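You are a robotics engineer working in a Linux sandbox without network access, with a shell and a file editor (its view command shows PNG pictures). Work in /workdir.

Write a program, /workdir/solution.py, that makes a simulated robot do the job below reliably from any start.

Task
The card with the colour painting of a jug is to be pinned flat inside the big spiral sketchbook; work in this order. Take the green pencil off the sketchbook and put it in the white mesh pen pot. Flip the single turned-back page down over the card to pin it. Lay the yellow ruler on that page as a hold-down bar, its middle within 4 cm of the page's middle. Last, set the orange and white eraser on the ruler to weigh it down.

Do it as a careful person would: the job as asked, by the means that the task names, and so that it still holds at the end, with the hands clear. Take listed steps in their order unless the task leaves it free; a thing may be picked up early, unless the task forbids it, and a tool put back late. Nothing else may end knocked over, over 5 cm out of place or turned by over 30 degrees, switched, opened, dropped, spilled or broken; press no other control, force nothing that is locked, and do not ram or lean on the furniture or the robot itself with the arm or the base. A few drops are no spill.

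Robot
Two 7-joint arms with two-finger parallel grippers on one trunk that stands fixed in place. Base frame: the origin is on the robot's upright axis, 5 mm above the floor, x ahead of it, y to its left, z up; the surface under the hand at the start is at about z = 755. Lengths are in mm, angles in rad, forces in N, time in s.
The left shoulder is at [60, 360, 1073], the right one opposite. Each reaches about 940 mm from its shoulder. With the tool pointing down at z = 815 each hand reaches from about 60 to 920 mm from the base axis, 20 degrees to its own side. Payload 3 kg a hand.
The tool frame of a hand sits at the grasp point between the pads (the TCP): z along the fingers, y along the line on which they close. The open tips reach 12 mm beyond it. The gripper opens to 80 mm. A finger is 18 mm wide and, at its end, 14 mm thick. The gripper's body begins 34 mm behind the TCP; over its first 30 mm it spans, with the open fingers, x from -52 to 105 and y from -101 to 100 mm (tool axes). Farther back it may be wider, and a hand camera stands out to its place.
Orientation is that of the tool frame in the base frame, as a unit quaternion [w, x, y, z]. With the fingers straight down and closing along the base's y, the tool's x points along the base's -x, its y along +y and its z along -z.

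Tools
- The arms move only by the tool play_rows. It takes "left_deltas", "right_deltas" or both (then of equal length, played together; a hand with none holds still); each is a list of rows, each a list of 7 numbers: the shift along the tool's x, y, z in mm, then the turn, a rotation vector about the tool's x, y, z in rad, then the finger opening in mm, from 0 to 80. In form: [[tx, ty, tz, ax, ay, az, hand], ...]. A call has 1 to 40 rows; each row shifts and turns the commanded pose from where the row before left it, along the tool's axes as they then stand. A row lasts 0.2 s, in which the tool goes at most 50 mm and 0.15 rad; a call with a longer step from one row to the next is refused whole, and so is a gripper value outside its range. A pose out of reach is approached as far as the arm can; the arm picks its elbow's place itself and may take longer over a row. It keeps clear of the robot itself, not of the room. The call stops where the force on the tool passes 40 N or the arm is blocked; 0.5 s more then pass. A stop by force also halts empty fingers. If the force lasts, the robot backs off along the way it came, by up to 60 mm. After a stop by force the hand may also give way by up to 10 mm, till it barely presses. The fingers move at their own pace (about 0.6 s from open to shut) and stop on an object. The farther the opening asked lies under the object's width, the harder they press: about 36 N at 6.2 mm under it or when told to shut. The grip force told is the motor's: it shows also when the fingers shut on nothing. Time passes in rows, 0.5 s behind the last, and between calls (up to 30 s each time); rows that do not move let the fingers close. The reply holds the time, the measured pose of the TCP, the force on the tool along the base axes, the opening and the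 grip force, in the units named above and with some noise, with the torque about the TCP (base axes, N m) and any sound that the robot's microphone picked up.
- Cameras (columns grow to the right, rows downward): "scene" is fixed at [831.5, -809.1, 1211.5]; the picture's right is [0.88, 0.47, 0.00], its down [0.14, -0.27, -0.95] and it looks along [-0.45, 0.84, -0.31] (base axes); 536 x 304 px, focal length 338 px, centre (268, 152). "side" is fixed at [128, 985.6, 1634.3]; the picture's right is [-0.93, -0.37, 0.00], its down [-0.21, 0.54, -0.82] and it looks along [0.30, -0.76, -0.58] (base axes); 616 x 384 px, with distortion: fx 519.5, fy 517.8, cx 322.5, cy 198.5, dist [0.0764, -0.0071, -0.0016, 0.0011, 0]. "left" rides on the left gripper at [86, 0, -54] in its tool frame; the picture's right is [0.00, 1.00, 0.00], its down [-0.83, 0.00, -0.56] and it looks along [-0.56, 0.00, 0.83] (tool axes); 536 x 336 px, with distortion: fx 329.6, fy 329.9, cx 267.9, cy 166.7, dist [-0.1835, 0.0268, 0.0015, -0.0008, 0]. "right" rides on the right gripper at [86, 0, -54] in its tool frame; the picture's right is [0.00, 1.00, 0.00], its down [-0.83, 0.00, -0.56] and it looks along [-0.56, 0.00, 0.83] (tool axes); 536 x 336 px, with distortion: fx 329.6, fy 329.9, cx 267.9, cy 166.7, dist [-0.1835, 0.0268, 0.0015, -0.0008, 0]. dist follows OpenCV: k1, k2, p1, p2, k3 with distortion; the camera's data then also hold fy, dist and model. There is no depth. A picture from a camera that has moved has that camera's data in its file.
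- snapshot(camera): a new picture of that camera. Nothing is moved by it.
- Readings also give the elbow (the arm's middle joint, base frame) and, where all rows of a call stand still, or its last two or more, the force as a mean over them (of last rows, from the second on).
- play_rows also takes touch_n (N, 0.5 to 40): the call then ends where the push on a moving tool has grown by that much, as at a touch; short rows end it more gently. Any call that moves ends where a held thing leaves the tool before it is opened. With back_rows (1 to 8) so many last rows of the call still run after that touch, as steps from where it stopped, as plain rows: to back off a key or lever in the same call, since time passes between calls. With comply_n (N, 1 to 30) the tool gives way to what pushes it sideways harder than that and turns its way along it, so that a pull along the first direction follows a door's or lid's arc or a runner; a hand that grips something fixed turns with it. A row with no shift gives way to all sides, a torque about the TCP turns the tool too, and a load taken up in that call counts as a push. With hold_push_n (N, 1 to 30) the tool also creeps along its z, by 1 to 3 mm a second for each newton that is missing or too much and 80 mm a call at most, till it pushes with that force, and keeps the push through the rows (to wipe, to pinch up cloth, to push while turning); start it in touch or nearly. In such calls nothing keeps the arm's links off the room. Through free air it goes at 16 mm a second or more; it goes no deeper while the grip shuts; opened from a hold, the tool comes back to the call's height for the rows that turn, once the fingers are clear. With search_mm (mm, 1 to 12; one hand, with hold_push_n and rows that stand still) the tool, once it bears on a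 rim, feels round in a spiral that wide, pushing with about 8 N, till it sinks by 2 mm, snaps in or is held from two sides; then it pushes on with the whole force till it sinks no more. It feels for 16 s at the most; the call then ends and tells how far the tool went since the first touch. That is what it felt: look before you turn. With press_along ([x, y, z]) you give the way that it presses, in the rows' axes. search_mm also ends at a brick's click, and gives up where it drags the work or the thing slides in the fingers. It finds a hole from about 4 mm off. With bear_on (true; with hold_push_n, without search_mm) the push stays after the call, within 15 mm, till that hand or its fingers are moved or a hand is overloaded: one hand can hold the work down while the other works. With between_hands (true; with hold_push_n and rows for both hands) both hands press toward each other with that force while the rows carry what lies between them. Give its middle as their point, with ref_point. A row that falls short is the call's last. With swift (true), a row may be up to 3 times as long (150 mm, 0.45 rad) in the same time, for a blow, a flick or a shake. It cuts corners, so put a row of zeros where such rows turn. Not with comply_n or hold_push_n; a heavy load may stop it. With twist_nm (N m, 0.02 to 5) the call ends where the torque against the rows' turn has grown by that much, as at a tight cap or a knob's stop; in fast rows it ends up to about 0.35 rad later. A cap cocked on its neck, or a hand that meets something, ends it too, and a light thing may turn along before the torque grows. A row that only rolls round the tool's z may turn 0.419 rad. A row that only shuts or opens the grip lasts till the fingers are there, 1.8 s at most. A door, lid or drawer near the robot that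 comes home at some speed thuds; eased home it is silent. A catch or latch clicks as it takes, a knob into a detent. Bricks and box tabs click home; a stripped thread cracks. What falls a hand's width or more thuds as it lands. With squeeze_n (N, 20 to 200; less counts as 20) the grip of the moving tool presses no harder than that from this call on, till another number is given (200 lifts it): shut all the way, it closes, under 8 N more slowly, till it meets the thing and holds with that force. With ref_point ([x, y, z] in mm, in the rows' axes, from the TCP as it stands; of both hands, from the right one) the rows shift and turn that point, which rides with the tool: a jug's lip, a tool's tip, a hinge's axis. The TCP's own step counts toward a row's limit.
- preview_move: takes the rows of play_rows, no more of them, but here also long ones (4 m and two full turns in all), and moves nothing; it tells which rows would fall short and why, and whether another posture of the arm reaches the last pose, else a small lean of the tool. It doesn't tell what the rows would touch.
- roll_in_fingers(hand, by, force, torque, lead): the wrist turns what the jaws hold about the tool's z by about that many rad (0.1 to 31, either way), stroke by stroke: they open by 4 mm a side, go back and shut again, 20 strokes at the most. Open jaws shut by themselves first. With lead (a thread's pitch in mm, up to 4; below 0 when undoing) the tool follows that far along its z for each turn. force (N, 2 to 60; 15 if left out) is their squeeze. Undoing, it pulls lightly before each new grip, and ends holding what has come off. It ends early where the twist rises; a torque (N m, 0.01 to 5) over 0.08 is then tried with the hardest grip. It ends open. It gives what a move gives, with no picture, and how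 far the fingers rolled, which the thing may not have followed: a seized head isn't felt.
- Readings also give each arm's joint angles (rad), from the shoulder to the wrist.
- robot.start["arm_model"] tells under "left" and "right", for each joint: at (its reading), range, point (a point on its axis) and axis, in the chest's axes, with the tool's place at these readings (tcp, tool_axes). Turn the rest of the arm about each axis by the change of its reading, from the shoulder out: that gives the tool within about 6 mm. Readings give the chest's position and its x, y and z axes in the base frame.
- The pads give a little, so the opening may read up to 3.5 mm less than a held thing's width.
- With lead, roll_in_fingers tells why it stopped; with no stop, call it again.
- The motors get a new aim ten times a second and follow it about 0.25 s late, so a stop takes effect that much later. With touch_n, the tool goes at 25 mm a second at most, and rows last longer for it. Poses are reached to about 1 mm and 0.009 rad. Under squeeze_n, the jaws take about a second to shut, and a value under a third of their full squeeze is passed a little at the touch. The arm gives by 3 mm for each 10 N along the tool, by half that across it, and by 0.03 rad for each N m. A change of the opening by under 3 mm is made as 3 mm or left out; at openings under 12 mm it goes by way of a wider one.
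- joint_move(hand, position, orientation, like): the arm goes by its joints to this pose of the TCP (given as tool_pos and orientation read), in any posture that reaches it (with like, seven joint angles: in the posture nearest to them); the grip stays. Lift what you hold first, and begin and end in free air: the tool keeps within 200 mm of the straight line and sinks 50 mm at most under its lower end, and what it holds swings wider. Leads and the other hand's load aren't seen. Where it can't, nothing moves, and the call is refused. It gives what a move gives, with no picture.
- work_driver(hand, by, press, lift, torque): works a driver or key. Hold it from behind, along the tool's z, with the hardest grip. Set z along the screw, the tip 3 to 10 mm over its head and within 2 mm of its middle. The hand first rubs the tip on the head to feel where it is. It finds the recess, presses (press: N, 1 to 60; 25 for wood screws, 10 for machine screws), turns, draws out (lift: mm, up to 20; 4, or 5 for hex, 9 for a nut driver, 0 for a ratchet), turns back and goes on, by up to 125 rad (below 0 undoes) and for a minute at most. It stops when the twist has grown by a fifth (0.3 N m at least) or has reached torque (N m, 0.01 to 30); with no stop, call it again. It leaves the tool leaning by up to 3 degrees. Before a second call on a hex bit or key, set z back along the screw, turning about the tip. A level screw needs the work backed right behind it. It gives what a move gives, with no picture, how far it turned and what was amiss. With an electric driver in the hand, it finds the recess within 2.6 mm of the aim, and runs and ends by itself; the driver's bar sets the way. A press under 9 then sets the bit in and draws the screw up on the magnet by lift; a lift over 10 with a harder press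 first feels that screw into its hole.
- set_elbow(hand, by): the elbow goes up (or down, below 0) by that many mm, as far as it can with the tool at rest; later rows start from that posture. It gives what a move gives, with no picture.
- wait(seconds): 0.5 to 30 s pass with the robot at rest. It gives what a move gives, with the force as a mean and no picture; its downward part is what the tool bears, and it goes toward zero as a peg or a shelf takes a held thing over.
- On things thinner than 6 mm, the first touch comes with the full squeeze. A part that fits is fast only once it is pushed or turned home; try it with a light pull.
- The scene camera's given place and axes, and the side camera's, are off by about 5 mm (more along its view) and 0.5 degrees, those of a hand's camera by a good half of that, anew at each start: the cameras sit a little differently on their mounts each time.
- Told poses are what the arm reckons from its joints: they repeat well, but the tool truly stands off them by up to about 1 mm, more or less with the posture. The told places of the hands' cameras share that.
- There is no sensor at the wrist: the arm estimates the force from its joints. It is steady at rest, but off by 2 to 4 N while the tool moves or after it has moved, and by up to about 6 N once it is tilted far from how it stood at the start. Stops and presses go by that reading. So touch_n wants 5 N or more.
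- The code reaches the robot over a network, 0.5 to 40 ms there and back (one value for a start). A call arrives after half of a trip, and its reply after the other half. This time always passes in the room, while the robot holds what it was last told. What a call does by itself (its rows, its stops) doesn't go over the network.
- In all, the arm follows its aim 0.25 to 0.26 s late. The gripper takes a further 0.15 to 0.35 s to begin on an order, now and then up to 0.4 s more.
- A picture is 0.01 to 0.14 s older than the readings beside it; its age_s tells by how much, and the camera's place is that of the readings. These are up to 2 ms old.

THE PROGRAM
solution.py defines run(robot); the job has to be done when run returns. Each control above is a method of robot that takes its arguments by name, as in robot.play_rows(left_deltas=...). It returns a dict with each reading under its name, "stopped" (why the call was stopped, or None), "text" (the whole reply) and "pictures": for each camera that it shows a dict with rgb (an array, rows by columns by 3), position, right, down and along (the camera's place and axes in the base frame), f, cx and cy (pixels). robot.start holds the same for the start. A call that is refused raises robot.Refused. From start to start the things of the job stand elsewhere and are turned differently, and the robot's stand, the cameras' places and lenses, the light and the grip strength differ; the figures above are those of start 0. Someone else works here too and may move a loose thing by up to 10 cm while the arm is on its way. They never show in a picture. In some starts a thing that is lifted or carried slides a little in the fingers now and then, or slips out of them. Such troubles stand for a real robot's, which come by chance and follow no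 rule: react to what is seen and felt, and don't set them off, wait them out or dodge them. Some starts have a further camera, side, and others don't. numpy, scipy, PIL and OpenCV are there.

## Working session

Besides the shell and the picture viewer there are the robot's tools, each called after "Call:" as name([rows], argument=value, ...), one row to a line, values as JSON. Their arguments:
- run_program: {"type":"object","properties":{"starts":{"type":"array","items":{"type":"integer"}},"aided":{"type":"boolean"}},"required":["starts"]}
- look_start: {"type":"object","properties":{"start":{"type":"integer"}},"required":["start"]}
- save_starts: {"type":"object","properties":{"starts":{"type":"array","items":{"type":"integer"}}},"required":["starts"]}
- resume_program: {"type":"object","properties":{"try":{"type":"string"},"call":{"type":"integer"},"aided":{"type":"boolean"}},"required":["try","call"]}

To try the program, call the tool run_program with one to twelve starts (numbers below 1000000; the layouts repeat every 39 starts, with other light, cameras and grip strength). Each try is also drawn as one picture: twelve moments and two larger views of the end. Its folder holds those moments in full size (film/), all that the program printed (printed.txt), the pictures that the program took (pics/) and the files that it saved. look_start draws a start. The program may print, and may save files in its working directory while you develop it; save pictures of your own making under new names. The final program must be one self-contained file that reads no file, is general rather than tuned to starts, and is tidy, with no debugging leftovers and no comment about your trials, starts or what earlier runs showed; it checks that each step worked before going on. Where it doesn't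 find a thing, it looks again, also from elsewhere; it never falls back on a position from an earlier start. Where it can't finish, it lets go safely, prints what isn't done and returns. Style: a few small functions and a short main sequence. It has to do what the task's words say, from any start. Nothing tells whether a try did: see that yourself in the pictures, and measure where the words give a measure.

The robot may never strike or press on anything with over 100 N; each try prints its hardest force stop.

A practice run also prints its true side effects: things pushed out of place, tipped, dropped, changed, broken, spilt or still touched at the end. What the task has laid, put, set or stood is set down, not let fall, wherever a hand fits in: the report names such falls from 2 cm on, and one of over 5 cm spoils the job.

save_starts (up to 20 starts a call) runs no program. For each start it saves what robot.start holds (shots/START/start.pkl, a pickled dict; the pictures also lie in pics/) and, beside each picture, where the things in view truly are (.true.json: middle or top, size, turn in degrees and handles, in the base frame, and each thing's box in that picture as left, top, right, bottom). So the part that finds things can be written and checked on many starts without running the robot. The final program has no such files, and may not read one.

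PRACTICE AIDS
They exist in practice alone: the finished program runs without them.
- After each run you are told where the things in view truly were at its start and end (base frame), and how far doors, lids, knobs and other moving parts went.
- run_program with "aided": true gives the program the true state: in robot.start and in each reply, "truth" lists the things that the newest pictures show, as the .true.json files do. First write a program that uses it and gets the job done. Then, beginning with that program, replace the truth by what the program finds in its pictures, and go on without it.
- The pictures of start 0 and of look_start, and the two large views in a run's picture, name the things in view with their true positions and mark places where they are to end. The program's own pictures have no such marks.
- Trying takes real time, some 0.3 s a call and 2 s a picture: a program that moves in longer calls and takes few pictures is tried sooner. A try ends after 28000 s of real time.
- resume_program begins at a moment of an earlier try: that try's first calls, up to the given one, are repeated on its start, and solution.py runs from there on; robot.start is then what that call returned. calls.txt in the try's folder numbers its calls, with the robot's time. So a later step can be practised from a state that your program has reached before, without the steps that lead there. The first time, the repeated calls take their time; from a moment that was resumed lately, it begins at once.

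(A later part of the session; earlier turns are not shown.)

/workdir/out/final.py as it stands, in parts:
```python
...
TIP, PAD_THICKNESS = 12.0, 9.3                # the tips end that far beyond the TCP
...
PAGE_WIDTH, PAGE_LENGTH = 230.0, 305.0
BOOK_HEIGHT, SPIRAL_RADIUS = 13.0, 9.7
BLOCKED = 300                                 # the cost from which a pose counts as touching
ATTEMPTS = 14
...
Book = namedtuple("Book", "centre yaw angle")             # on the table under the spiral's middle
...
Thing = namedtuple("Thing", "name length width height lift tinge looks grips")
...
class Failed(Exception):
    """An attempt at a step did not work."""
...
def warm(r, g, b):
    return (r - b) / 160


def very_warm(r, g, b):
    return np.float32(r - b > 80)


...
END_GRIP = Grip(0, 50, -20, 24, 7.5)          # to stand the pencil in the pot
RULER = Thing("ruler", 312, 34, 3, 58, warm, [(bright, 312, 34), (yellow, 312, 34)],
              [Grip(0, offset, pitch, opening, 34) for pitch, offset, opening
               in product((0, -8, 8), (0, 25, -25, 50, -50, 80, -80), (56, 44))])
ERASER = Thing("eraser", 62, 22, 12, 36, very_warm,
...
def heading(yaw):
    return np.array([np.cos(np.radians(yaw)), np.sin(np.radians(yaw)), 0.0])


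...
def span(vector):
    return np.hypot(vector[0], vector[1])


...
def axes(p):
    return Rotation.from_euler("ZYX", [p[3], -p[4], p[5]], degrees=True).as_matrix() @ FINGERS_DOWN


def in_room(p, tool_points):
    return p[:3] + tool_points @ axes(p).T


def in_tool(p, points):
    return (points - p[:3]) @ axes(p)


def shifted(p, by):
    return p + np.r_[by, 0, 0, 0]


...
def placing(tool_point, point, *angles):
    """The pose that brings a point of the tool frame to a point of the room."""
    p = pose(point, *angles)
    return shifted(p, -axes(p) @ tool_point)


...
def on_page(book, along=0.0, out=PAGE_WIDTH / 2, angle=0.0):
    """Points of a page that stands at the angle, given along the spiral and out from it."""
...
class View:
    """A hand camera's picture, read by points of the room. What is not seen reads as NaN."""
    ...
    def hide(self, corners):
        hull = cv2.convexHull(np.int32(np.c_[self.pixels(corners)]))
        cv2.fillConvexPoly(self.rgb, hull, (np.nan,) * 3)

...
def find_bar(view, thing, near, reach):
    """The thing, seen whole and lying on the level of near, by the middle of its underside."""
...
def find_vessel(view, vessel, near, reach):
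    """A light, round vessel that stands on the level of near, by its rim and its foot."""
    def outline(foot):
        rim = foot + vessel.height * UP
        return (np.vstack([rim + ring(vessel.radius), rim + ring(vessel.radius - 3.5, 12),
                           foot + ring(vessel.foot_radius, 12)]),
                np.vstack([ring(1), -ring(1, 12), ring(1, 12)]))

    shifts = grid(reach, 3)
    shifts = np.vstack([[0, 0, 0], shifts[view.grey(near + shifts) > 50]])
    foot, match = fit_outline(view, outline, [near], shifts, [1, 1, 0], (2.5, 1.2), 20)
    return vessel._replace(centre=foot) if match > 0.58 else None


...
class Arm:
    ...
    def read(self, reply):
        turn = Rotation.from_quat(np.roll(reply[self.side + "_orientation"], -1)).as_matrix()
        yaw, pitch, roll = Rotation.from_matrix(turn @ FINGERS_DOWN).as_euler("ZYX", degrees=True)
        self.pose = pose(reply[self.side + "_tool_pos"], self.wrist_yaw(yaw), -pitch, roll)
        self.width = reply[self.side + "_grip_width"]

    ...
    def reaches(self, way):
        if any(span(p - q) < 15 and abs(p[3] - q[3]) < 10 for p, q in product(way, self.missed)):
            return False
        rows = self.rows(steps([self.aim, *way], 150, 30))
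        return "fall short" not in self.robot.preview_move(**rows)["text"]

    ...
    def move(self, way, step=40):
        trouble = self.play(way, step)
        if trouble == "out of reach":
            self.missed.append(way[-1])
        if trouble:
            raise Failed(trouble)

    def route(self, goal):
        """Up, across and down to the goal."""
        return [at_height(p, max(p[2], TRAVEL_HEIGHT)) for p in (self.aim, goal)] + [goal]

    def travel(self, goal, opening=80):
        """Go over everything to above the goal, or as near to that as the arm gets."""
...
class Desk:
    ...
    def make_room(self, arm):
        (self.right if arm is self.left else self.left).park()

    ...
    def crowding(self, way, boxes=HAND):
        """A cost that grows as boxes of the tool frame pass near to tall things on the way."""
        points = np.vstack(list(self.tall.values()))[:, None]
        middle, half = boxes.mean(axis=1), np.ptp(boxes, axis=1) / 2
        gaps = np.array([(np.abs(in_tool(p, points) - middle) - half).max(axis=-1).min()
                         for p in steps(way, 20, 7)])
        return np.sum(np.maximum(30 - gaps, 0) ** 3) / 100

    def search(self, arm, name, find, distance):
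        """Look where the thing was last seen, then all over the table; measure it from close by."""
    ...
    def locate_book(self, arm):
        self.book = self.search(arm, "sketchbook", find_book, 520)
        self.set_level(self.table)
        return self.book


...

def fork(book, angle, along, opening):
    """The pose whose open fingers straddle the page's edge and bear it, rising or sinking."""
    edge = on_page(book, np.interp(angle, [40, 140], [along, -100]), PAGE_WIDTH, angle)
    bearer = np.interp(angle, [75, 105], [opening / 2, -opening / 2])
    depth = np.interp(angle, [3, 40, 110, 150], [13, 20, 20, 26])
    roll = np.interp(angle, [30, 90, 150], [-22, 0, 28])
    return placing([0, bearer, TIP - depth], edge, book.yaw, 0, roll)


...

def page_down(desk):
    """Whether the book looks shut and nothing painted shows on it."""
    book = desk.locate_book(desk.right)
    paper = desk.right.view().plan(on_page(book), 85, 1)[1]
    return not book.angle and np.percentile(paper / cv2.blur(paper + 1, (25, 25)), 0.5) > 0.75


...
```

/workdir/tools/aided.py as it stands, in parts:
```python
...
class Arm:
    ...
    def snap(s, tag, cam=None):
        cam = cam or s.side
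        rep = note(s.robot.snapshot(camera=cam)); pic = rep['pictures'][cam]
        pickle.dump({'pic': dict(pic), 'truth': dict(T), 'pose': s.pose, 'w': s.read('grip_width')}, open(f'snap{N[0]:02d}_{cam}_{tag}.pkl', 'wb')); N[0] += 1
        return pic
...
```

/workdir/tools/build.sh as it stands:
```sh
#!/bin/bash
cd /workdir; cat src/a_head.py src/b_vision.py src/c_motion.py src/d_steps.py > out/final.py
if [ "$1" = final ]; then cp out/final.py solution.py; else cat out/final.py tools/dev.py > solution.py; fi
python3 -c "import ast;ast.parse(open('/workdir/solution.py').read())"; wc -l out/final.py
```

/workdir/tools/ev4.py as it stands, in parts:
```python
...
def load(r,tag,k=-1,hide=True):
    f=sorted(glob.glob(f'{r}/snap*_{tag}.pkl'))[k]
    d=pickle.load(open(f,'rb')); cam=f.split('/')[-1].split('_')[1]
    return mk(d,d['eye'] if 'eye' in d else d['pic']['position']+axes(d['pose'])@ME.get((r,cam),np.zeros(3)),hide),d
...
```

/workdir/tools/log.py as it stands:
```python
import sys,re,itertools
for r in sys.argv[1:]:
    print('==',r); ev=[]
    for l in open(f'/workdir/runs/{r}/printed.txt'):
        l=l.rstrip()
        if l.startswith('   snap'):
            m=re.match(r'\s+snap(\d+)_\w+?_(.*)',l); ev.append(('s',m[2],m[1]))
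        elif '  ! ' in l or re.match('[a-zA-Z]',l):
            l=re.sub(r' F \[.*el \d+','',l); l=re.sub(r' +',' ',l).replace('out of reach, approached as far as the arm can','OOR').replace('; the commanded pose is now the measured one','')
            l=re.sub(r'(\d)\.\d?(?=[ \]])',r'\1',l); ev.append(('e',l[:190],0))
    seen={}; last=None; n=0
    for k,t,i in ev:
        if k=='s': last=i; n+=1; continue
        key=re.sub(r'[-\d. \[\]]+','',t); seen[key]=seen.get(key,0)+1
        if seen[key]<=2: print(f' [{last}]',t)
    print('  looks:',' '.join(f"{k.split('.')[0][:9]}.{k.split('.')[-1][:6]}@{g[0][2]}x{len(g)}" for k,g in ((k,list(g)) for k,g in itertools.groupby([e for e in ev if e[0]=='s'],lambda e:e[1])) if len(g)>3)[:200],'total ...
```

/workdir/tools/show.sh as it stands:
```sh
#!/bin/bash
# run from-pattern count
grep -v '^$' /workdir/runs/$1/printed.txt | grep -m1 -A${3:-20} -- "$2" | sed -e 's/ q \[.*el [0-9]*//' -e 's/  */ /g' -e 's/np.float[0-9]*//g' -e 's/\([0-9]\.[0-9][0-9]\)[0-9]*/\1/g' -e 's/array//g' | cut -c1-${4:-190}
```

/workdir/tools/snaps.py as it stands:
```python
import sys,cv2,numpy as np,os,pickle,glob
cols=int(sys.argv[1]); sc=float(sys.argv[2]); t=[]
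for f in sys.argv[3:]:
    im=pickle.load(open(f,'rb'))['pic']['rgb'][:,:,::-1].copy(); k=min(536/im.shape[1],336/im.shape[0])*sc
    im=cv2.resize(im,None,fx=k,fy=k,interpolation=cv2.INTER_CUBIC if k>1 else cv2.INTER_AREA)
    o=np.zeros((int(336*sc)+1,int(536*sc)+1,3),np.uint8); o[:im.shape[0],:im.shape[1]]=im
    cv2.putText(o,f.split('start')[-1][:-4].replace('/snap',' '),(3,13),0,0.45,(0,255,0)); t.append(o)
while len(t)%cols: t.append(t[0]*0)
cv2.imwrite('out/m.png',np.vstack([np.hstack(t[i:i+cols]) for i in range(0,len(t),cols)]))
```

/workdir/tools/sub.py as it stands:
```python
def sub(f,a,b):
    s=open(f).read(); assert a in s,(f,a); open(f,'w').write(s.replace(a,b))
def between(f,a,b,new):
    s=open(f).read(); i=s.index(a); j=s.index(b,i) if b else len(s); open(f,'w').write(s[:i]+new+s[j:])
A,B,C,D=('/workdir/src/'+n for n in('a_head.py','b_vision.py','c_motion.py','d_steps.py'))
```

View /workdir/out/m.png

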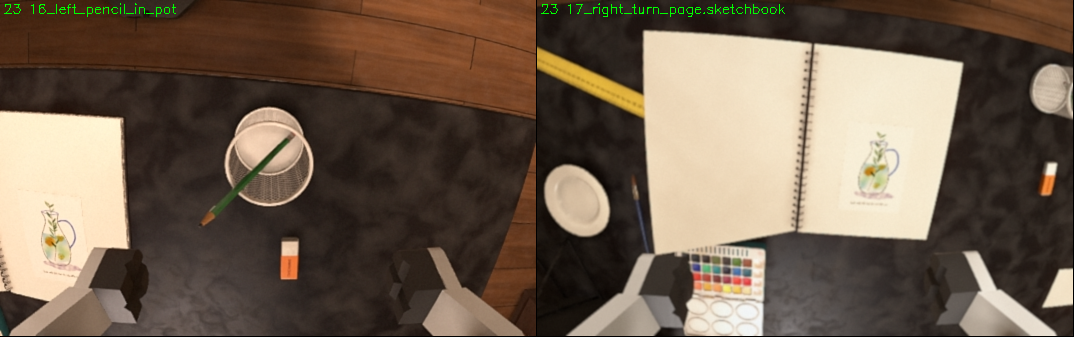

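```bash
cd /workdir && PYTHONPATH=tools python3 - <<'E'
from sub import *
between(D,'def fork','def page_down','''def fork(book, angle, alongs, first_roll):
    """The pose whose open fingers straddle the page's edge and bear it, rising or sinking."""
    edge = on_page(book, np.interp(-angle, [-140, -40], alongs), PAGE_WIDTH, angle)
    bearer = np.interp(angle, [75, 105], [FORK_OPENING / 2, -FORK_OPENING / 2])
    depth = np.interp(angle, [3, 40, 110, 150], [13, 20, 20, 26])
    roll = np.interp(angle, [30, 90, 150], [-22, 0, first_roll])
    return placing([0, bearer, TIP - depth], edge, book.yaw, 0, roll)


def way_over_page(book, arm, last_along):
    """Above the page's edge, astride it, over with it, and out from under it."""
    along, roll = (-100, 28) if arm.side == "right" else (-130, 10)
    arc = [fork(book, angle, [along, last_along], roll) for angle in np.linspace(book.angle, 4, 13)]
    astride = shifted(arc[0], -(6 + roll / 3) * axes(arc[0])[:, 1])
    return [shifted(astride, -70 * axes(astride)[:, 2]), astride, *arc,
            shifted(arc[-1], 18 * axes(arc[-1])[:, 1])]


def turn_page(desk):
    book = desk.locate_book(desk.right)
    if not book.angle:
        return
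    options = [(arm, way_over_page(book, arm, along))
               for along, arm in product((-110, -135, -60, 0, 60, 110, 135), desk.arms[::-1])]
    for arm, way in sorted(options, key=lambda option: desk.crowding(option[1]))[:8]:
        desk.make_room(arm)
        if arm.reaches(arm.route(way[0]) + way[1:]):
            arm.travel(way[0], FORK_OPENING)
            arm.move(arm.route(way[0])[1:] + way[1:-2], 20)
            arm.move(way[-2:-1], 6)
            arm.move(way[-1:], 1)
            return
    raise Failed("the page is out of reach")


''')
sub(A,'''BLOCKED = 300 ''','''FORK_OPENING = 44                             # of the fingers that turn the page
BLOCKED = 300 ''')
E
tools/build.sh; python3 - <<'E'
exec(open('/workdir/out/final.py').read())
b=Book(np.array([550,-40,760.]),0,151.7)
class A: pass
for s in('right','left'):
    a=A(); a.side=s; w=way_over_page(b,a,0)
    n=np.cross(heading(0),on_page(b,0,1,b.angle)-on_page(b,0,0,b.angle))
    for p in w[1:3]:
        print(s,'upper fingertip above page',-((in_room(p,np.array([0,22,12.]))-on_page(b,0,0,b.angle))@n).round(1),'edge in tool',in_tool(p,on_page(b,0,230,b.angle)).round(1))
E
grep -n turn_page runs/018_start23/printed.txt | head -2 | cut -c1-80
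```

```text
907 out/final.py
right upper fingertip above page 9.4 edge in tool [-100.    -6.7  -14. ]
right upper fingertip above page 22.2 edge in tool [-100.  -22.  -14.]
left upper fingertip above page 1.1 edge in tool [-130.   -12.7  -14. ]
left upper fingertip above page 6.9 edge in tool [-130.  -22.  -14.]
78:76 t111.0 l turn_page.sketchbook.park aim [ 340.  640. 1145.   45.    0.    0
79:77 t115.4 r turn_page.sketchbook aim [ 507.2  -45.3 1190.6    0.   -16.     0
```

```bash
cd /workdir && PYTHONPATH=tools python3 - <<'E'
from sub import *
sub(D,'[13, 20, 20, 26])','[13, 20, 20, 12 + first_roll / 2])')
sub(D,'else (-130, 10)','else (-130, 12)')
E
tools/build.sh; sed -n '72,78p' runs/018_start23/calls.txt | cut -c1-80
```

```text
907 out/final.py
72 107.3 s wait
73 107.4 s snapshot
74 108.5 s wait
75 108.5 s snapshot
76 111.0 s play_rows
77 115.4 s play_rows
78 116.4 s wait
```

Call:
resume_program(try="018_start23", call=75)

```text
start 23: the program ran to its end; ended at 352 s after 158 calls; force stops 0; side effects: none; picture: runs/019_start23/film.png
truly, at the start (base frame, mm): pencil middle [500.0, 87.0, 779.0], turned 85.0 degrees; pen pot middle [467.0, 375.0, 812.0], turned -172.0 degrees; top sketchbook page middle [558.0, -149.0, 825.0], turned to 151.7 degrees (shut 0.0, open 178.0); ruler middle [469.0, -371.0, 764.0], turned -116.0 degrees; spiral sketchbook middle [578.0, 64.0, 773.0], turned 85.0 degrees; eraser middle [631.0, 403.0, 769.0], turned 180.0 degrees; rinse cup middle [657.0, -219.0, 801.0], turned 85.0 degrees; wash brush middle [716.0, -340.0, 766.0], turned 180.0 degrees; round paint brush middle [729.0, -311.0, 766.0], turned 167.0 degrees; used slate paint pan middle [770.0, -241.0, 778.0], turned -95.0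 degrees; used black paint pan middle [768.0, -260.0, 778.0], turned -95.0 degrees; used sepia paint pan middle [772.0, -222.0, 778.0], turned -95.0 degrees; used olive paint pan middle [774.0, -204.0, 778.0], turned -95.0 degrees; used umber paint pan middle [775.0, -185.0, 778.0], turned -95.0 degrees; used sap green paint pan middle [777.0, -167.0, 778.0], turned -95.0 degrees; used sienna paint pan middle [779.0, -148.0, 778.0], turned -95.0 degrees
truly, at the end (base frame, mm): pencil middle [479.0, 363.0, 839.0], turned -61.0 degrees; pen pot middle [468.0, 375.0, 812.0], turned -172.0 degrees; top sketchbook page middle [579.0, 72.0, 777.0], turned to 0.4 degrees (shut 0.0, open 178.0); ruler middle [575.0, 69.0, 778.0], turned 174.0 degrees; spiral sketchbook middle [578.0, 66.0, 773.0], turned 85.0 degrees; eraser middle [573.0, 69.0, 785.0], turned 175.0 degrees; black drawing pen middle [523.0, -759.0, 768.0], turned 85.0 degrees
truly, parts that move: top sketchbook page turns from 0 (shut) to 178 (open) degrees: 151.7 at the start, 0.4 to 151.7 on the way, 0.4 at the end
```

```bash
cd /workdir && python3 tools/log.py 019_start23; tools/show.sh 019_start23 'l turn_page aim' 6 170; tools/show.sh 018_start16 'check_from_side' 22 170; ls runs/018_start16 | grep 'snap1[2-9]'
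```

```text
== 019_start23
 [11]  ! preview turn_page right hand would fall short: row 20 (row 20: the arm is stretched; short by 9 mm and 0 rad; no clear posture reaches the last pose from here; it does with t
 [11]  ! heard thud turn_page 184.8
 [36] Done.
  looks: eraser_on.ruler@29x8 total 37 repeats []
41 t169.7 l turn_page aim [ 415. -240.8 985. -4.9 0. 12. ] err [-0.2 0.8 -1.4 0.1 0.1 0.2] F [-0.6, -0.6, -1.3] w 43.9 
42 t178.3 l turn_page aim [578.7 149.8 844.1 -4.9 0. -22. ] err [ 0.5 0.2 -1.2 -0. 0.1 -0.1] F [-1.7, -2.1, 0.0] w 43.9 
43 t180.5 l turn_page aim [579.6 160. 797.9 -4.9 0. -22. ] err [ 0.1 -1. 1. -0. 0.1 0.1] F [0.0, -1.9, 6.5] w 43.5 
 ! heard thud turn_page 184.8
44 t184.8 l turn_page aim [581. 176.6 791.2 -4.9 0. -22. ] err [ 0. -1.7 -0.4 0. 0.2 -0. ] F [-0.9, -1.6, 0.3] w 43.9 
45 t186.3 l page_down.sketchbook.park aim [581. 176.6 985. -4.9 0. -22. ] err [-0.5 -1.1 -1.1 0.1 0.2 -0. ] F [-0.2, -1.3, 1.0] w 43.9 
46 t189.6 l page_down.sketchbook.park aim [ 340. 640. 1145. 45. 0. 0.] err [-0.8 -1.5 -1.3 -0.1 0.2 -0.3] F [-0.9, -1.9, -1.6] w 79.9 
61 t97.4 r pot_pencil.check_from_side aim [ 650.7 -2.6 1089.9 60. 32.2 0. ] err [ 0.9 -1.7 -0. -0. 0.2 -0.2] F [1.8, 2.7, -2.8] w 80.0 
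 snap14_right_pot_pencil.check_from_side
 fit_outline [] -> (([831.8, 305.5, 749.8]), (0.59)) 0.0s
 pencil_direction [] -> [0.9 0. 0.3] 0.0s
65 t100.4 l pot_pencil aim [858.8 281. 914.4 -40.8 50. 0. ] err [-0.7 1. 0.1 -0.2 0.4 0.1] F [-0.8, -1.5, -0.7] w 6.2 
 snap15_right_pot_pencil.check_from_side
 fit_outline [] -> (([832. , 305.7, 749.8]), (0.51)) 0.0s
pot_pencil: the pen pot is no longer where it was seen
68 t103.6 l let_go aim [510. 188.8 768. 84.5 -20. 0. ] err [ 358.6 84.8 241.4 -125.4 70.3 0. ] F [0.6, -1.1, 1.2] w 0.0 ! stopped in row 8 (left hand): the held thing lef
69 t104.7 l let_go aim [ 868.6 273.6 1009.4 -40.9 50.3 0. ] err [-0.1 -0.1 0.2 -0.1 0.1 0.2] F [0.8, -1.0, 1.3] w 21.8 
70 t110.0 r pot_pencil.pencil_in_pot.pot.park aim [ 340. -640. 1145. -45. 0. 0.] err [ 0.2 0.3 -0.5 -0.2 0.3 0.2] F [-0.3, 0.4, -1.0] w 80.0 
71 t113.3 l pot_pencil.pencil_in_pot.pot aim [ 714. 306.7 1040.1 0. 0.2 0. ] err [-0.7 -0.4 0.1 0.2 0.3 -0. ] F [0.3, -1.2, -0.9] w 79.6 
 snap16_left_pot_pencil.pencil_in_pot.pot
 fit_outline [] -> (([827.2, 306.7, 749.8]), (0.91)) 0.2s
 snap17_left_pot_pencil.pencil_in_pot
76 t116.2 l pencil_in_pot.pot aim [ 713.3 306.7 1042.3 0. -0. 0. ] err [ 0.1 -0.5 -0.4 0. 0. -0.2] F [0.7, -1.2, -2.1] w 79.6 
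 snap18_left_pencil_in_pot.pot
 fit_outline [] -> (([827.4, 306.8, 749.8]), (0.92)) 0.2s
 snap19_left_pencil_in_pot
81 t122.3 l turn_page.sketchbook.park aim [ 340. 640. 1145. 45. 0. 0.] err [ 0.7 -0.9 0.3 0. 0.1 -0. ] F [-0.3, -0.1, -1.6] w 79.6 
82 t125.8 r turn_page.sketchbook aim [ 522.2 -74.1 1177. 0. -16. 0. ] err [ 0.8 0.2 -0.5 0.1 -0.2 -0.1] F [0.1, -1.2, -1.6] w 80.0 
 snap20_right_turn_page.sketchbook
 fit_outline [] -> (([582.5, -78.1, 749.6, -5.7, 150.7]), (0.93)) 0.7s
snap12_left_pot_pencil.take_pencil_by_end.pencil.pkl
snap13_left_pot_pencil.take_pencil_by_end.pkl
snap14_right_pot_pencil.check_from_side.pkl
snap15_right_pot_pencil.check_from_side.pkl
snap16_left_pot_pencil.pencil_in_pot.pot.pkl
snap17_left_pot_pencil.pencil_in_pot.pkl
snap18_left_pencil_in_pot.pot.pkl
snap19_left_pencil_in_pot.pkl
```

View /workdir/runs/019_start23/film.png

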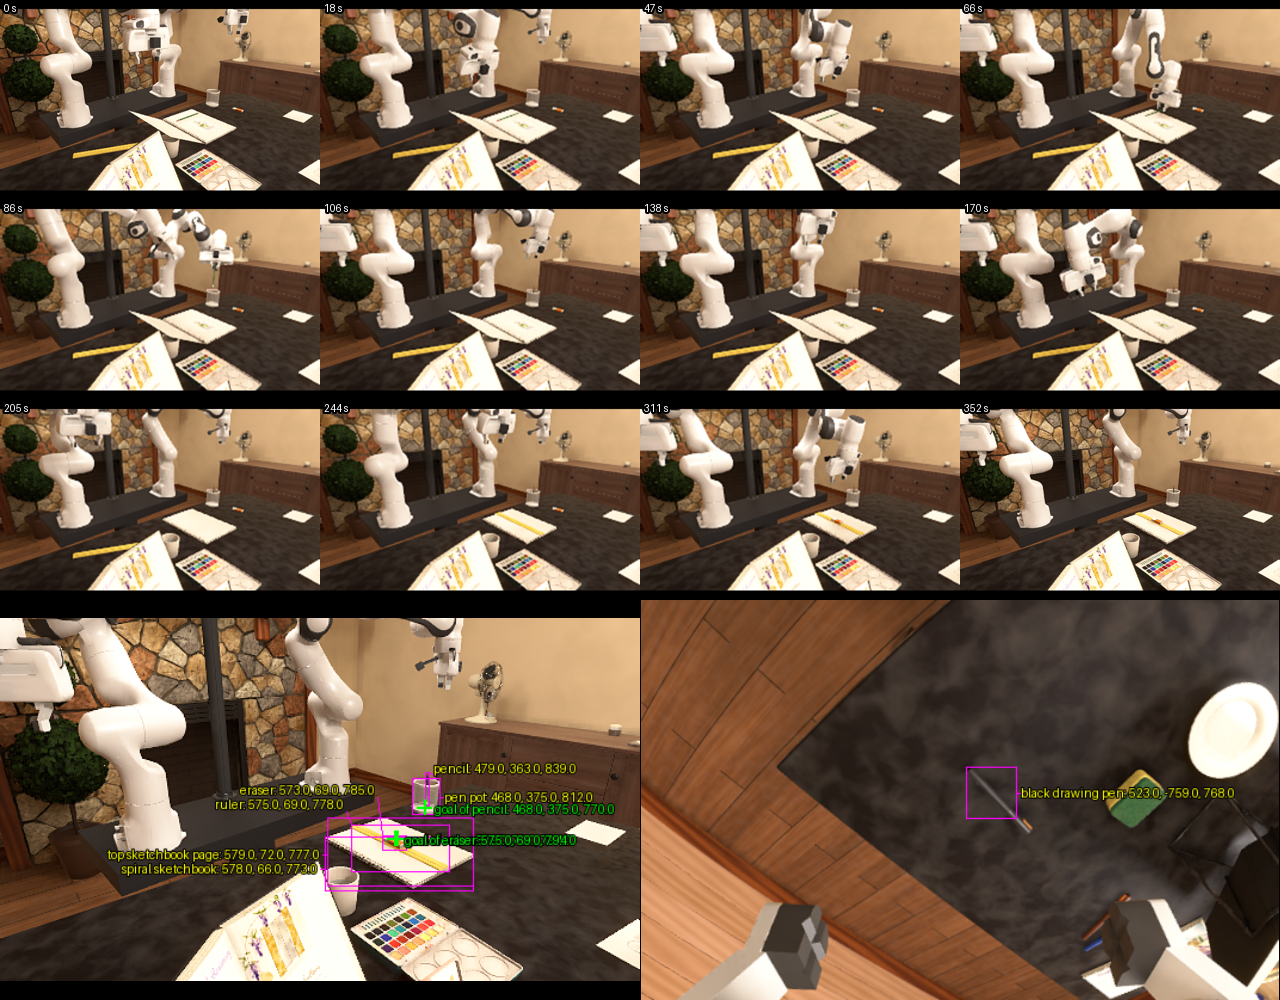

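```bash
cd /workdir && for r in $(ls runs | grep '^01[48]'); do echo -n "$r: "; grep -A1 'snap.*check_from_side' runs/$r/printed.txt | grep -o 'float32(0\...' | cut -c9- | tr '\n' ' '; echo; done | paste - - - ; rm -f out/m.png; python3 tools/snaps.py 3 0.9 runs/018_start16/snap1[45]*pkl runs/019_start23/snap{29,30,35}*pkl runs/018_start29/snap36*pkl; tools/show.sh 019_start23 'snap29' 30 150 | grep find_bar
```

```text
014_start1: 0.76 0.76 	014_start10: 0.71 0.67 	014_start11: 0.67 0.66 
014_start12: 0.61 	014_start15: 0.69 0.72 	014_start16: 
014_start17: 0.71 0.66 	014_start18: 0.65 0.66 	014_start2: 0.73 0.68 
014_start21: 0.81 0.80 	014_start22: 0.70 0.71 	014_start9: 0.74 0.69 
018_start16: 0.59 0.51 	018_start19: 0.82 0.73 	018_start23: 0.75 0.79 0.80 
018_start24: 0.74 0.71 	018_start25: 0.77 0.72 	018_start27: 0.81 
018_start28: 0.75 0.69 	018_start29: 0.70 0.67 	018_start30: 0.71 0.71 0.73 
018_start31: 0.76 0.73 	018_start32: 0.71 0.65 	018_start33: 0.79 0.63 
 find_bar [571.7 71.8 776.5] -> None 0.1s
 find_bar [410. 380. 763.5] -> None 0.1s
 find_bar [470. 0. 776.5] -> None 0.1s
 find_bar [720. 360. 763.5] -> None 0.1s
 find_bar [720. 0. 763.5] -> None 0.1s
 find_bar [410. 660. 763.5] -> None 0.1s
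 find_bar [ 470. -250. 763.5] -> None 0.1s
 find_bar [571.7 71.8 776.5] -> Bar(centre=([573.2, 72.2, 776.5]), yaw=(174.44), length=(312.12), width=(34.99)) 0.1s
```

View /workdir/out/m.png

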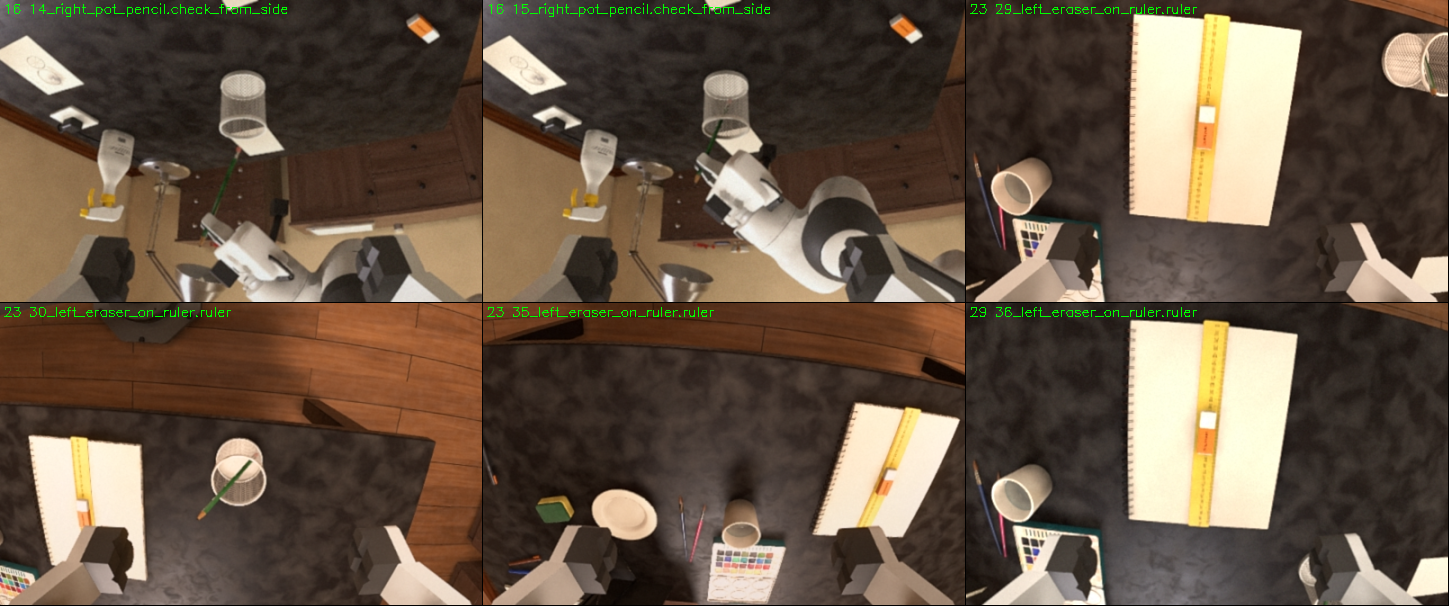

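```bash
cd /workdir && PYTHONPATH=tools python3 - <<'E'
from sub import *
sub(B,'''    return vessel._replace(centre=foot) if match > 0.58 else None''','''    expected = span(foot - near) < 10
    return vessel._replace(centre=foot) if match > (0.42 if expected else 0.58) else None''')
sub(A,'''def very_warm(''','''def warm_unbroken(r, g, b):
    return cv2.morphologyEx(warm(r, g, b), cv2.MORPH_CLOSE, np.ones((29, 29), np.uint8))


def very_warm(''')
sub(A,'''RULER = Thing("ruler", 312, 34, 3, 58, warm, [(bright, 312, 34), (yellow, 312, 34)],
''','''RULER = Thing("ruler", 312, 34, 3, 58, warm,
              [(bright, 312, 34), (yellow, 312, 34), (warm_unbroken, 312, 34)],
''')
E
tools/build.sh; cat > tools/ev9.py <<'E'
import pickle,glob,re,sys
exec(open('/workdir/out/final.py').read())
new=0;n=0;none=0
for r in sorted(glob.glob('runs/01[0489]_*')):
    L=open(r+'/printed.txt').read().split('\n')
    for i,l in enumerate(L):
        if re.match(r'\s+snap.*\.ruler$',l):
            near=np.array(re.search(r'\[(.*?)\]',L[i+1])[1].split(),float); was='None' not in L[i+1]; n+=1
            if was: continue
            d=pickle.load(open(f'{r}/{l.strip()}.pkl','rb')); v=View(d['pic'],d['eye'])
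            for side in (-1,1): v.hide(in_room(d['pose'], np.array([(x, side * (d['w'] / 2 + y), z) for x in (-11, 11) for y, z in [(-1, 14), (16, 14), (-1, -14), (18, -6), (34, -34)]])))
            b=find_bar(v,RULER,near,1.2*np.linalg.norm(d['eye']-near)-190)
            if b: print(r,l.strip(),b.centre.round(),round(b.yaw),round(b.length),round(b.width))
            else: none+=1
print(n,none)
E
python3 tools/ev9.py
```

```text
913 out/final.py
runs/018_start29 snap36_left_eraser_on_ruler.ruler [503.  81. 777.] 175 309 34
runs/019_start23 snap29_left_eraser_on_ruler.ruler [572.  70. 776.] 174 310 34
runs/019_start23 snap31_left_eraser_on_ruler.ruler [570.  70. 776.] 174 309 35
284 25
```

Call:
run_program(starts=[34,35,36,38,5,13,26,3,8,14,20,37])

```text
start 34: the program ran to its end; ended at 263 s after 170 calls; force stops 0; side effects: none; picture: runs/020_start34/film.png
truly, at the start (base frame, mm): pencil middle [486.0, 112.0, 777.0], turned 94.0 degrees; pen pot middle [635.0, 529.0, 810.0], turned 26.0 degrees; top sketchbook page middle [580.0, -112.0, 823.0], turned to 151.7 degrees (shut 0.0, open 178.0); ruler middle [570.0, -356.0, 762.0], turned -71.0 degrees; spiral sketchbook middle [567.0, 102.0, 770.0], turned 94.0 degrees; eraser middle [606.0, 278.0, 767.0], turned -21.0 degrees; painted jug card middle [596.0, 109.0, 774.0], turned 94.0 degrees
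truly, at the end (base frame, mm): pencil middle [648.0, 518.0, 837.0], turned -31.0 degrees; pen pot middle [635.0, 529.0, 810.0], turned 26.0 degrees; top sketchbook page middle [566.0, 107.0, 774.0], turned to 0.4 degrees (shut 0.0, open 178.0); ruler middle [564.0, 106.0, 776.0], turned -176.0 degrees; spiral sketchbook middle [567.0, 102.0, 770.0], turned 94.0 degrees; eraser middle [562.0, 108.0, 783.0], turned 4.0 degrees
truly, parts that move: top sketchbook page turns from 0 (shut) to 178 (open) degrees: 151.7 at the start, 0.4 to 151.7 on the way, 0.4 at the end

start 35: the program ran to its end; ended at 292 s after 196 calls; force stops 0; side effects: none; picture: runs/020_start35/film.png
truly, at the start (base frame, mm): pencil middle [421.0, 131.0, 778.0], turned 92.0 degrees; pen pot middle [747.0, 330.0, 810.0], turned 164.0 degrees; top sketchbook page middle [510.0, -96.0, 824.0], turned to 151.7 degrees (shut 0.0, open 178.0); ruler middle [364.0, -233.0, 763.0], turned -113.0 degrees; spiral sketchbook middle [502.0, 118.0, 771.0], turned 92.0 degrees; eraser middle [335.0, 436.0, 767.0], turned -157.0 degrees; rinse cup middle [618.0, -152.0, 799.0], turned 92.0 degrees; painted jug card middle [531.0, 125.0, 774.0], turned 92.0 degrees
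truly, at the end (base frame, mm): pencil middle [760.0, 318.0, 838.0], turned -28.0 degrees; pen pot middle [747.0, 328.0, 810.0], turned 164.0 degrees; top sketchbook page middle [501.0, 129.0, 775.0], turned to 0.4 degrees (shut 0.0, open 178.0); ruler middle [500.0, 129.0, 777.0], turned -178.0 degrees; spiral sketchbook middle [502.0, 124.0, 771.0], turned 92.0 degrees; eraser middle [498.0, 128.0, 784.0], turned -179.0 degrees; black drawing pen middle [557.0, -705.0, 767.0], turned 92.0 degrees
truly, parts that move: top sketchbook page turns from 0 (shut) to 178 (open) degrees: 151.7 at the start, 0.4 to 151.7 on the way, 0.4 at the end; water mister trigger turns from 0 (shut) to 20 (open) degrees: -0 at the start, -0 to -0 on the way, -0 at the end

start 36: the program ran to its end; ended at 287 s after 194 calls; force stops 0; side effects: none; picture: runs/020_start36/film.png
truly, at the start (base frame, mm): pencil middle [473.0, 133.0, 782.0], turned 93.0 degrees; pen pot middle [471.0, 509.0, 815.0], turned 118.0 degrees; top sketchbook page middle [565.0, -92.0, 828.0], turned to 151.7 degrees (shut 0.0, open 178.0); ruler middle [544.0, -298.0, 767.0], turned 87.0 degrees; spiral sketchbook middle [554.0, 122.0, 775.0], turned 93.0 degrees; eraser middle [642.0, 523.0, 771.0], turned 150.0 degrees; rinse cup middle [673.0, -147.0, 803.0], turned 93.0 degrees; painted jug card middle [583.0, 129.0, 778.0], turned 93.0 degrees
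truly, at the end (base frame, mm): pencil middle [485.0, 502.0, 841.0], turned -29.0 degrees; pen pot middle [471.0, 509.0, 815.0], turned 118.0 degrees; top sketchbook page middle [554.0, 127.0, 779.0], turned to 0.4 degrees (shut 0.0, open 178.0); ruler middle [552.0, 126.0, 781.0], turned -176.0 degrees; spiral sketchbook middle [554.0, 122.0, 775.0], turned 93.0 degrees; eraser middle [545.0, 127.0, 788.0], turned 3.0 degrees
truly, parts that move: top sketchbook page turns from 0 (shut) to 178 (open) degrees: 151.7 at the start, 0.4 to 151.7 on the way, 0.4 at the end

start 38: the program ran to its end; ended at 262 s after 176 calls; force stops 0; side effects: none; picture: runs/020_start38/film.png
truly, at the start (base frame, mm): pencil middle [426.0, -9.0, 783.0], turned 83.0 degrees; pen pot middle [788.0, 307.0, 816.0], turned -112.0 degrees; top sketchbook page middle [478.0, -246.0, 829.0], turned to 151.7 degrees (shut 0.0, open 178.0); ruler middle [381.0, -457.0, 768.0], turned -126.0 degrees; spiral sketchbook middle [504.0, -34.0, 776.0], turned 83.0 degrees; eraser middle [387.0, 182.0, 773.0], turned 109.0 degrees; rinse cup middle [575.0, -319.0, 805.0], turned 83.0 degrees; used olive paint pan middle [692.0, -307.0, 782.0], turned -97.0 degrees; used sepia paint pan middle [690.0, -325.0, 782.0], turned -97.0 degrees; used umber paint pan middle [695.0, -288.0, 782.0], turned -97.0 degrees; used slate paint pan middle [688.0, -344.0, 782.0], turned -97.0 degrees; used sap green paint pan middle [697.0, -270.0, 782.0], turned -97.0 degrees; used black paint pan middle [686.0, -362.0, 782.0], turned -97.0 degrees; used sienna paint pan middle [699.0, -251.0, 782.0], turned -97.0 degrees; round paint brush middle [645.0, -413.0, 770.0], turned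 165.0 degrees; wash brush middle [631.0, -441.0, 770.0], turned 178.0 degrees
truly, at the end (base frame, mm): pencil middle [797.0, 292.0, 843.0], turned -48.0 degrees; pen pot middle [788.0, 307.0, 816.0], turned -112.0 degrees; top sketchbook page middle [504.0, -28.0, 780.0], turned to 0.4 degrees (shut 0.0, open 178.0); ruler middle [502.0, -29.0, 782.0], turned 173.0 degrees; spiral sketchbook middle [504.0, -34.0, 776.0], turned 83.0 degrees; eraser middle [504.0, -28.0, 789.0], turned 174.0 degrees; sponge middle [563.0, -720.0, 781.0]; black drawing pen middle [428.0, -855.0, 772.0], turned 83.0 degrees; mixing saucer middle [577.0, -561.0, 777.0], turned 83.0 degrees
truly, parts that move: top sketchbook page turns from 0 (shut) to 178 (open) degrees: 151.7 at the start, 0.4 to 151.7 on the way, 0.4 at the end; water mister trigger turns from 0 (shut) to 20 (open) degrees: -0 at the start, -0 to -0 on the way, -0 at the end

start 5: the program ran to its end; ended at 265 s after 170 calls; force stops 1, the hardest at 40 N; side effects: none; picture: runs/020_start5/film.png
truly, at the start (base frame, mm): pencil middle [423.0, 115.0, 768.0], turned 89.0 degrees; pen pot middle [724.0, 188.0, 801.0], turned -169.0 degrees; top sketchbook page middle [498.0, -117.0, 814.0], turned to 151.7 degrees (shut 0.0, open 178.0); ruler middle [406.0, -192.0, 754.0], turned 139.0 degrees; spiral sketchbook middle [503.0, 97.0, 762.0], turned 89.0 degrees; eraser middle [517.0, 505.0, 758.0], turned -130.0 degrees; painted jug card middle [533.0, 102.0, 765.0], turned 89.0 degrees; rinse cup middle [601.0, -180.0, 790.0], turned 89.0 degrees; used sienna paint pan middle [718.0, -101.0, 767.0], turned -91.0 degrees; used sap green paint pan middle [717.0,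 -119.0, 767.0], turned -91.0 degrees; used umber paint pan middle [717.0, -138.0, 767.0], turned -91.0 degrees; used olive paint pan middle [717.0, -156.0, 767.0], turned -91.0 degrees
truly, at the end (base frame, mm): pencil middle [739.0, 179.0, 829.0], turned -52.0 degrees; pen pot middle [724.0, 188.0, 801.0], turned -169.0 degrees; top sketchbook page middle [503.0, 103.0, 766.0], turned to 0.4 degrees (shut 0.0, open 178.0); ruler middle [499.0, 98.0, 767.0], turned 178.0 degrees; spiral sketchbook middle [503.0, 97.0, 762.0], turned 89.0 degrees; eraser middle [498.0, 98.0, 775.0], turned 179.0 degrees; black drawing pen middle [506.0, -727.0, 758.0], turned 89.0 degrees
truly, parts that move: top sketchbook page turns from 0 (shut) to 178 (open) degrees: 151.7 at the start, 0.4 to 151.7 on the way, 0.4 at the end

start 13: the program ran to its end; ended at 264 s after 170 calls; force stops 0; side effects: none; picture: runs/020_start13/film.png
truly, at the start (base frame, mm): pencil middle [421.0, 36.0, 779.0], turned 88.0 degrees; pen pot middle [451.0, 461.0, 812.0], turned 100.0 degrees; top sketchbook page middle [492.0, -196.0, 825.0], turned to 151.7 degrees (shut 0.0, open 178.0); ruler middle [471.0, -183.0, 764.0], turned -1.0 degrees; spiral sketchbook middle [500.0, 18.0, 773.0], turned 88.0 degrees; eraser middle [565.0, 347.0, 769.0], turned 151.0 degrees; rinse cup middle [594.0, -261.0, 801.0], turned 88.0 degrees; used sienna paint pan middle [712.0, -184.0, 778.0], turned -92.0 degrees; used sap green paint pan middle [711.0, -203.0, 778.0], turned -92.0 degrees; painted jug card middle [531.0, 22.0, 776.0], turned 88.0 degrees; used teal paint pan middle [733.0, -185.0, 778.0], turned -92.0 degrees; used umber paint pan middle [711.0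, -221.0, 778.0], turned -92.0 degrees; used sky blue paint pan middle [732.0, -204.0, 778.0], turned -92.0 degrees; used olive paint pan middle [710.0, -240.0, 778.0], turned -92.0 degrees; used indigo paint pan middle [731.0, -222.0, 778.0], turned -92.0 degrees; used rose red paint pan middle [754.0, -186.0, 778.0], turned -92.0 degrees
truly, at the end (base frame, mm): pencil middle [462.0, 449.0, 839.0], turned -51.0 degrees; pen pot middle [451.0, 461.0, 812.0], turned 100.0 degrees; top sketchbook page middle [502.0, 23.0, 777.0], turned to 0.4 degrees (shut 0.0, open 178.0); ruler middle [502.0, 29.0, 778.0], turned -2.0 degrees; spiral sketchbook middle [501.0, 17.0, 773.0], turned 88.0 degrees; eraser middle [500.0, 30.0, 785.0], turned 177.0 degrees; black drawing pen middle [489.0, -807.0, 768.0], turned 88.0 degrees
truly, parts that move: top sketchbook page turns from 0 (shut) to 178 (open) degrees: 151.7 at the start, 0.4 to 151.7 on the way, 0.4 at the end

start 26: the program ran to its end; ended at 285 s after 192 calls; force stops 1, the hardest at 40 N; side effects: none; picture: runs/020_start26/film.png
truly, at the start (base frame, mm): pencil middle [382.0, 10.0, 771.0], turned 92.0 degrees; pen pot middle [573.0, 488.0, 803.0], turned -50.0 degrees; top sketchbook page middle [472.0, -216.0, 816.0], turned to 151.7 degrees (shut 0.0, open 178.0); ruler middle [360.0, -484.0, 756.0], turned -27.0 degrees; spiral sketchbook middle [462.0, -2.0, 764.0], turned 92.0 degrees; eraser middle [303.0, 244.0, 760.0], turned 101.0 degrees; rinse cup middle [579.0, -272.0, 792.0], turned 92.0 degrees; used umber paint pan middle [692.0, -223.0, 769.0], turned -88.0 degrees; used sap green paint pan middle [691.0, -204.0, 769.0], turned -88.0 degrees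; used olive paint pan middle [693.0, -241.0, 769.0], turned -88.0 degrees; used sienna paint pan middle [690.0, -186.0, 769.0], turned -88.0 degrees; used sepia paint pan middle [694.0, -260.0, 769.0], turned -88.0 degrees; used slate paint pan middle [694.0, -278.0, 769.0], turned -88.0 degrees; used indigo paint pan middle [713.0, -222.0, 769.0], turned -88.0 degrees; used sky blue paint pan middle [712.0, -203.0, 769.0], turned -88.0 degrees; used turquoise paint pan middle [713.0, -240.0, 769.0], turned -88.0 degrees
truly, at the end (base frame, mm): pencil middle [588.0, 482.0, 830.0], turned -30.0 degrees; pen pot middle [573.0, 489.0, 803.0], turned -50.0 degrees; top sketchbook page middle [460.0, 44.0, 768.0], turned to 0.4 degrees (shut 0.0, open 178.0); ruler middle [452.0, 41.0, 769.0], turned -179.0 degrees; spiral sketchbook middle [460.0, 39.0, 764.0], turned 92.0 degrees; eraser middle [448.0, 41.0, 777.0], turned -178.0 degrees
truly, parts that move: top sketchbook page turns from 0 (shut) to 178 (open) degrees: 151.7 at the start, 0.4 to 151.7 on the way, 0.4 at the end

start 3: the program ran to its end; ended at 290 s after 186 calls; force stops 0; side effects: none; picture: runs/020_start3/film.png
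truly, at the start (base frame, mm): pencil middle [498.0, 136.0, 776.0], turned 93.0 degrees; pen pot middle [694.0, 376.0, 809.0], turned 26.0 degrees; top sketchbook page middle [590.0, -89.0, 822.0], turned to 151.7 degrees (shut 0.0, open 178.0); ruler middle [485.0, -496.0, 761.0], turned 50.0 degrees; spiral sketchbook middle [579.0, 125.0, 770.0], turned 93.0 degrees; eraser middle [530.0, 488.0, 766.0], turned 123.0 degrees; rinse cup middle [698.0, -144.0, 798.0], turned 93.0 degrees; wash brush middle [773.0, -255.0, 763.0], turned -172.0 degrees; round paint brush middle [782.0, -225.0, 763.0], turned 175.0 degrees; used black paint pan middle [814.0, -168.0, 775.0], turned -87.0 degrees
truly, at the end (base frame, mm): pencil middle [705.0, 365.0, 836.0], turned -40.0 degrees; pen pot middle [694.0, 376.0, 809.0], turned 26.0 degrees; top sketchbook page middle [578.0, 130.0, 774.0], turned to 0.4 degrees (shut 0.0, open 178.0); ruler middle [586.0, 140.0, 775.0], turned 3.0 degrees; spiral sketchbook middle [579.0, 125.0, 770.0], turned 93.0 degrees; eraser middle [585.0, 139.0, 783.0], turned -177.0 degrees
truly, parts that move: top sketchbook page turns from 0 (shut) to 178 (open) degrees: 151.7 at the start, 0.4 to 151.7 on the way, 0.4 at the end

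start 8: the program ran to its end; ended at 387 s after 264 calls; force stops 0; side effects: none; picture: runs/020_start8/film.png
truly, at the start (base frame, mm): pencil middle [464.0, 80.0, 772.0], turned 94.0 degrees; pen pot middle [449.0, 415.0, 804.0], turned -2.0 degrees; top sketchbook page middle [560.0, -144.0, 817.0], turned to 151.7 degrees (shut 0.0, open 178.0); ruler middle [461.0, -217.0, 757.0], turned -10.0 degrees; spiral sketchbook middle [545.0, 70.0, 765.0], turned 94.0 degrees; eraser middle [672.0, 379.0, 761.0], turned 169.0 degrees; rinse cup middle [668.0, -197.0, 793.0], turned 94.0 degrees; painted jug card middle [575.0, 77.0, 768.0], turned 94.0 degrees
truly, at the end (base frame, mm): pencil middle [439.0, 430.0, 831.0], turned 102.0 degrees; pen pot middle [449.0, 415.0, 804.0], turned -2.0 degrees; top sketchbook page middle [545.0, 75.0, 769.0], turned to 0.4 degrees (shut 0.0, open 178.0); ruler middle [548.0, 73.0, 771.0], turned 4.0 degrees; spiral sketchbook middle [545.0, 70.0, 765.0], turned 94.0 degrees; eraser middle [546.0, 75.0, 778.0], turned -176.0 degrees
truly, parts that move: top sketchbook page turns from 0 (shut) to 178 (open) degrees: 151.7 at the start, 0.4 to 151.7 on the way, 0.4 at the end

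start 14: the program ran to its end; ended at 304 s after 193 calls; force stops 0; side effects: none; picture: runs/020_start14/film.png
truly, at the start (base frame, mm): pencil middle [459.0, 132.0, 781.0], turned 91.0 degrees; pen pot middle [529.0, 405.0, 814.0], turned 84.0 degrees; top sketchbook page middle [543.0, -96.0, 827.0], turned to 151.7 degrees (shut 0.0, open 178.0); ruler middle [509.0, -395.0, 766.0], turned 88.0 degrees; spiral sketchbook middle [539.0, 118.0, 774.0], turned 91.0 degrees; eraser middle [539.0, 512.0, 770.0], turned -100.0 degrees; rinse cup middle [649.0, -154.0, 802.0], turned 91.0 degrees
truly, at the end (base frame, mm): pencil middle [542.0, 396.0, 840.0], turned -37.0 degrees; pen pot middle [529.0, 405.0, 814.0], turned 84.0 degrees; top sketchbook page middle [539.0, 123.0, 778.0], turned to 0.4 degrees (shut 0.0, open 178.0); ruler middle [539.0, 122.0, 780.0], turned 1.0 degrees; spiral sketchbook middle [539.0, 118.0, 774.0], turned 91.0 degrees; eraser middle [534.0, 122.0, 787.0], turned -179.0 degrees; black drawing pen middle [578.0, -706.0, 770.0], turned 91.0 degrees
truly, parts that move: top sketchbook page turns from 0 (shut) to 178 (open) degrees: 151.7 at the start, 0.4 to 151.7 on the way, 0.4 at the end

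start 20: the program ran to its end; ended at 395 s after 277 calls; force stops 0; side effects: none; picture: runs/020_start20/film.png
truly, at the start (base frame, mm): pencil middle [432.0, 111.0, 783.0], turned 91.0 degrees; pen pot middle [577.0, 427.0, 815.0], turned -3.0 degrees; top sketchbook page middle [516.0, -117.0, 828.0], turned to 151.7 degrees (shut 0.0, open 178.0); ruler middle [446.0, -349.0, 768.0], turned 86.0 degrees; spiral sketchbook middle [512.0, 97.0, 776.0], turned 91.0 degrees; eraser middle [540.0, 537.0, 772.0], turned -146.0 degrees; rinse cup middle [622.0, -175.0, 804.0], turned 91.0 degrees; used sap green paint pan middle [736.0, -110.0, 781.0], turned -89.0 degrees; used umber paint pan middle [736.0, -129.0, 781.0], turned -89.0 degrees; used sienna paint pan middle [735.0, -92.0, 781.0], turned -89.0 degrees; used olive paint pan middle [736.0, -148.0, 781.0], turned -89.0 degrees; used sepia paint pan middle [737.0, -166.0, 781.0], turned -89.0 degrees
truly, at the end (base frame, mm): pencil middle [591.0, 419.0, 842.0], turned -35.0 degrees; pen pot middle [577.0, 427.0, 815.0], turned -3.0 degrees; top sketchbook page middle [512.0, 103.0, 780.0], turned to 0.4 degrees (shut 0.0, open 178.0); ruler middle [514.0, 101.0, 781.0], turned 1.0 degrees; spiral sketchbook middle [512.0, 97.0, 776.0], turned 91.0 degrees; eraser middle [514.0, 96.0, 789.0], turned -179.0 degrees; black drawing pen middle [550.0, -727.0, 772.0], turned 91.0 degrees
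truly, parts that move: top sketchbook page turns from 0 (shut) to 178 (open) degrees: 151.7 at the start, 0.4 to 151.7 on the way, 0.4 at the end

start 37: the program ran to its end; ended at 471 s after 302 calls; force stops 1, the hardest at 45 N; side effects: none; picture: runs/020_start37/film.png
truly, at the start (base frame, mm): pencil middle [422.0, 78.0, 774.0], turned 91.0 degrees; pen pot middle [432.0, 346.0, 807.0], turned 130.0 degrees; top sketchbook page middle [508.0, -150.0, 820.0], turned to 151.7 degrees (shut 0.0, open 178.0); ruler middle [466.0, -458.0, 759.0], turned 101.0 degrees; spiral sketchbook middle [503.0, 64.0, 768.0], turned 91.0 degrees; eraser middle [507.0, 487.0, 764.0], turned -121.0 degrees; rinse cup middle [614.0, -208.0, 796.0], turned 91.0 degrees
truly, at the end (base frame, mm): pencil middle [436.0, 330.0, 834.0], turned -80.0 degrees; pen pot middle [432.0, 346.0, 807.0], turned 130.0 degrees; top sketchbook page middle [503.0, 69.0, 772.0], turned to 0.4 degrees (shut 0.0, open 178.0); ruler middle [498.0, 67.0, 773.0], turned 1.0 degrees; spiral sketchbook middle [503.0, 64.0, 768.0], turned 91.0 degrees; eraser middle [494.0, 67.0, 780.0], turned -179.0 degrees; black drawing pen middle [545.0, -760.0, 763.0], turned 91.0 degrees
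truly, parts that move: top sketchbook page turns from 0 (shut) to 178 (open) degrees: 151.7 at the start, 0.4 to 151.7 on the way, 0.4 at the end
```

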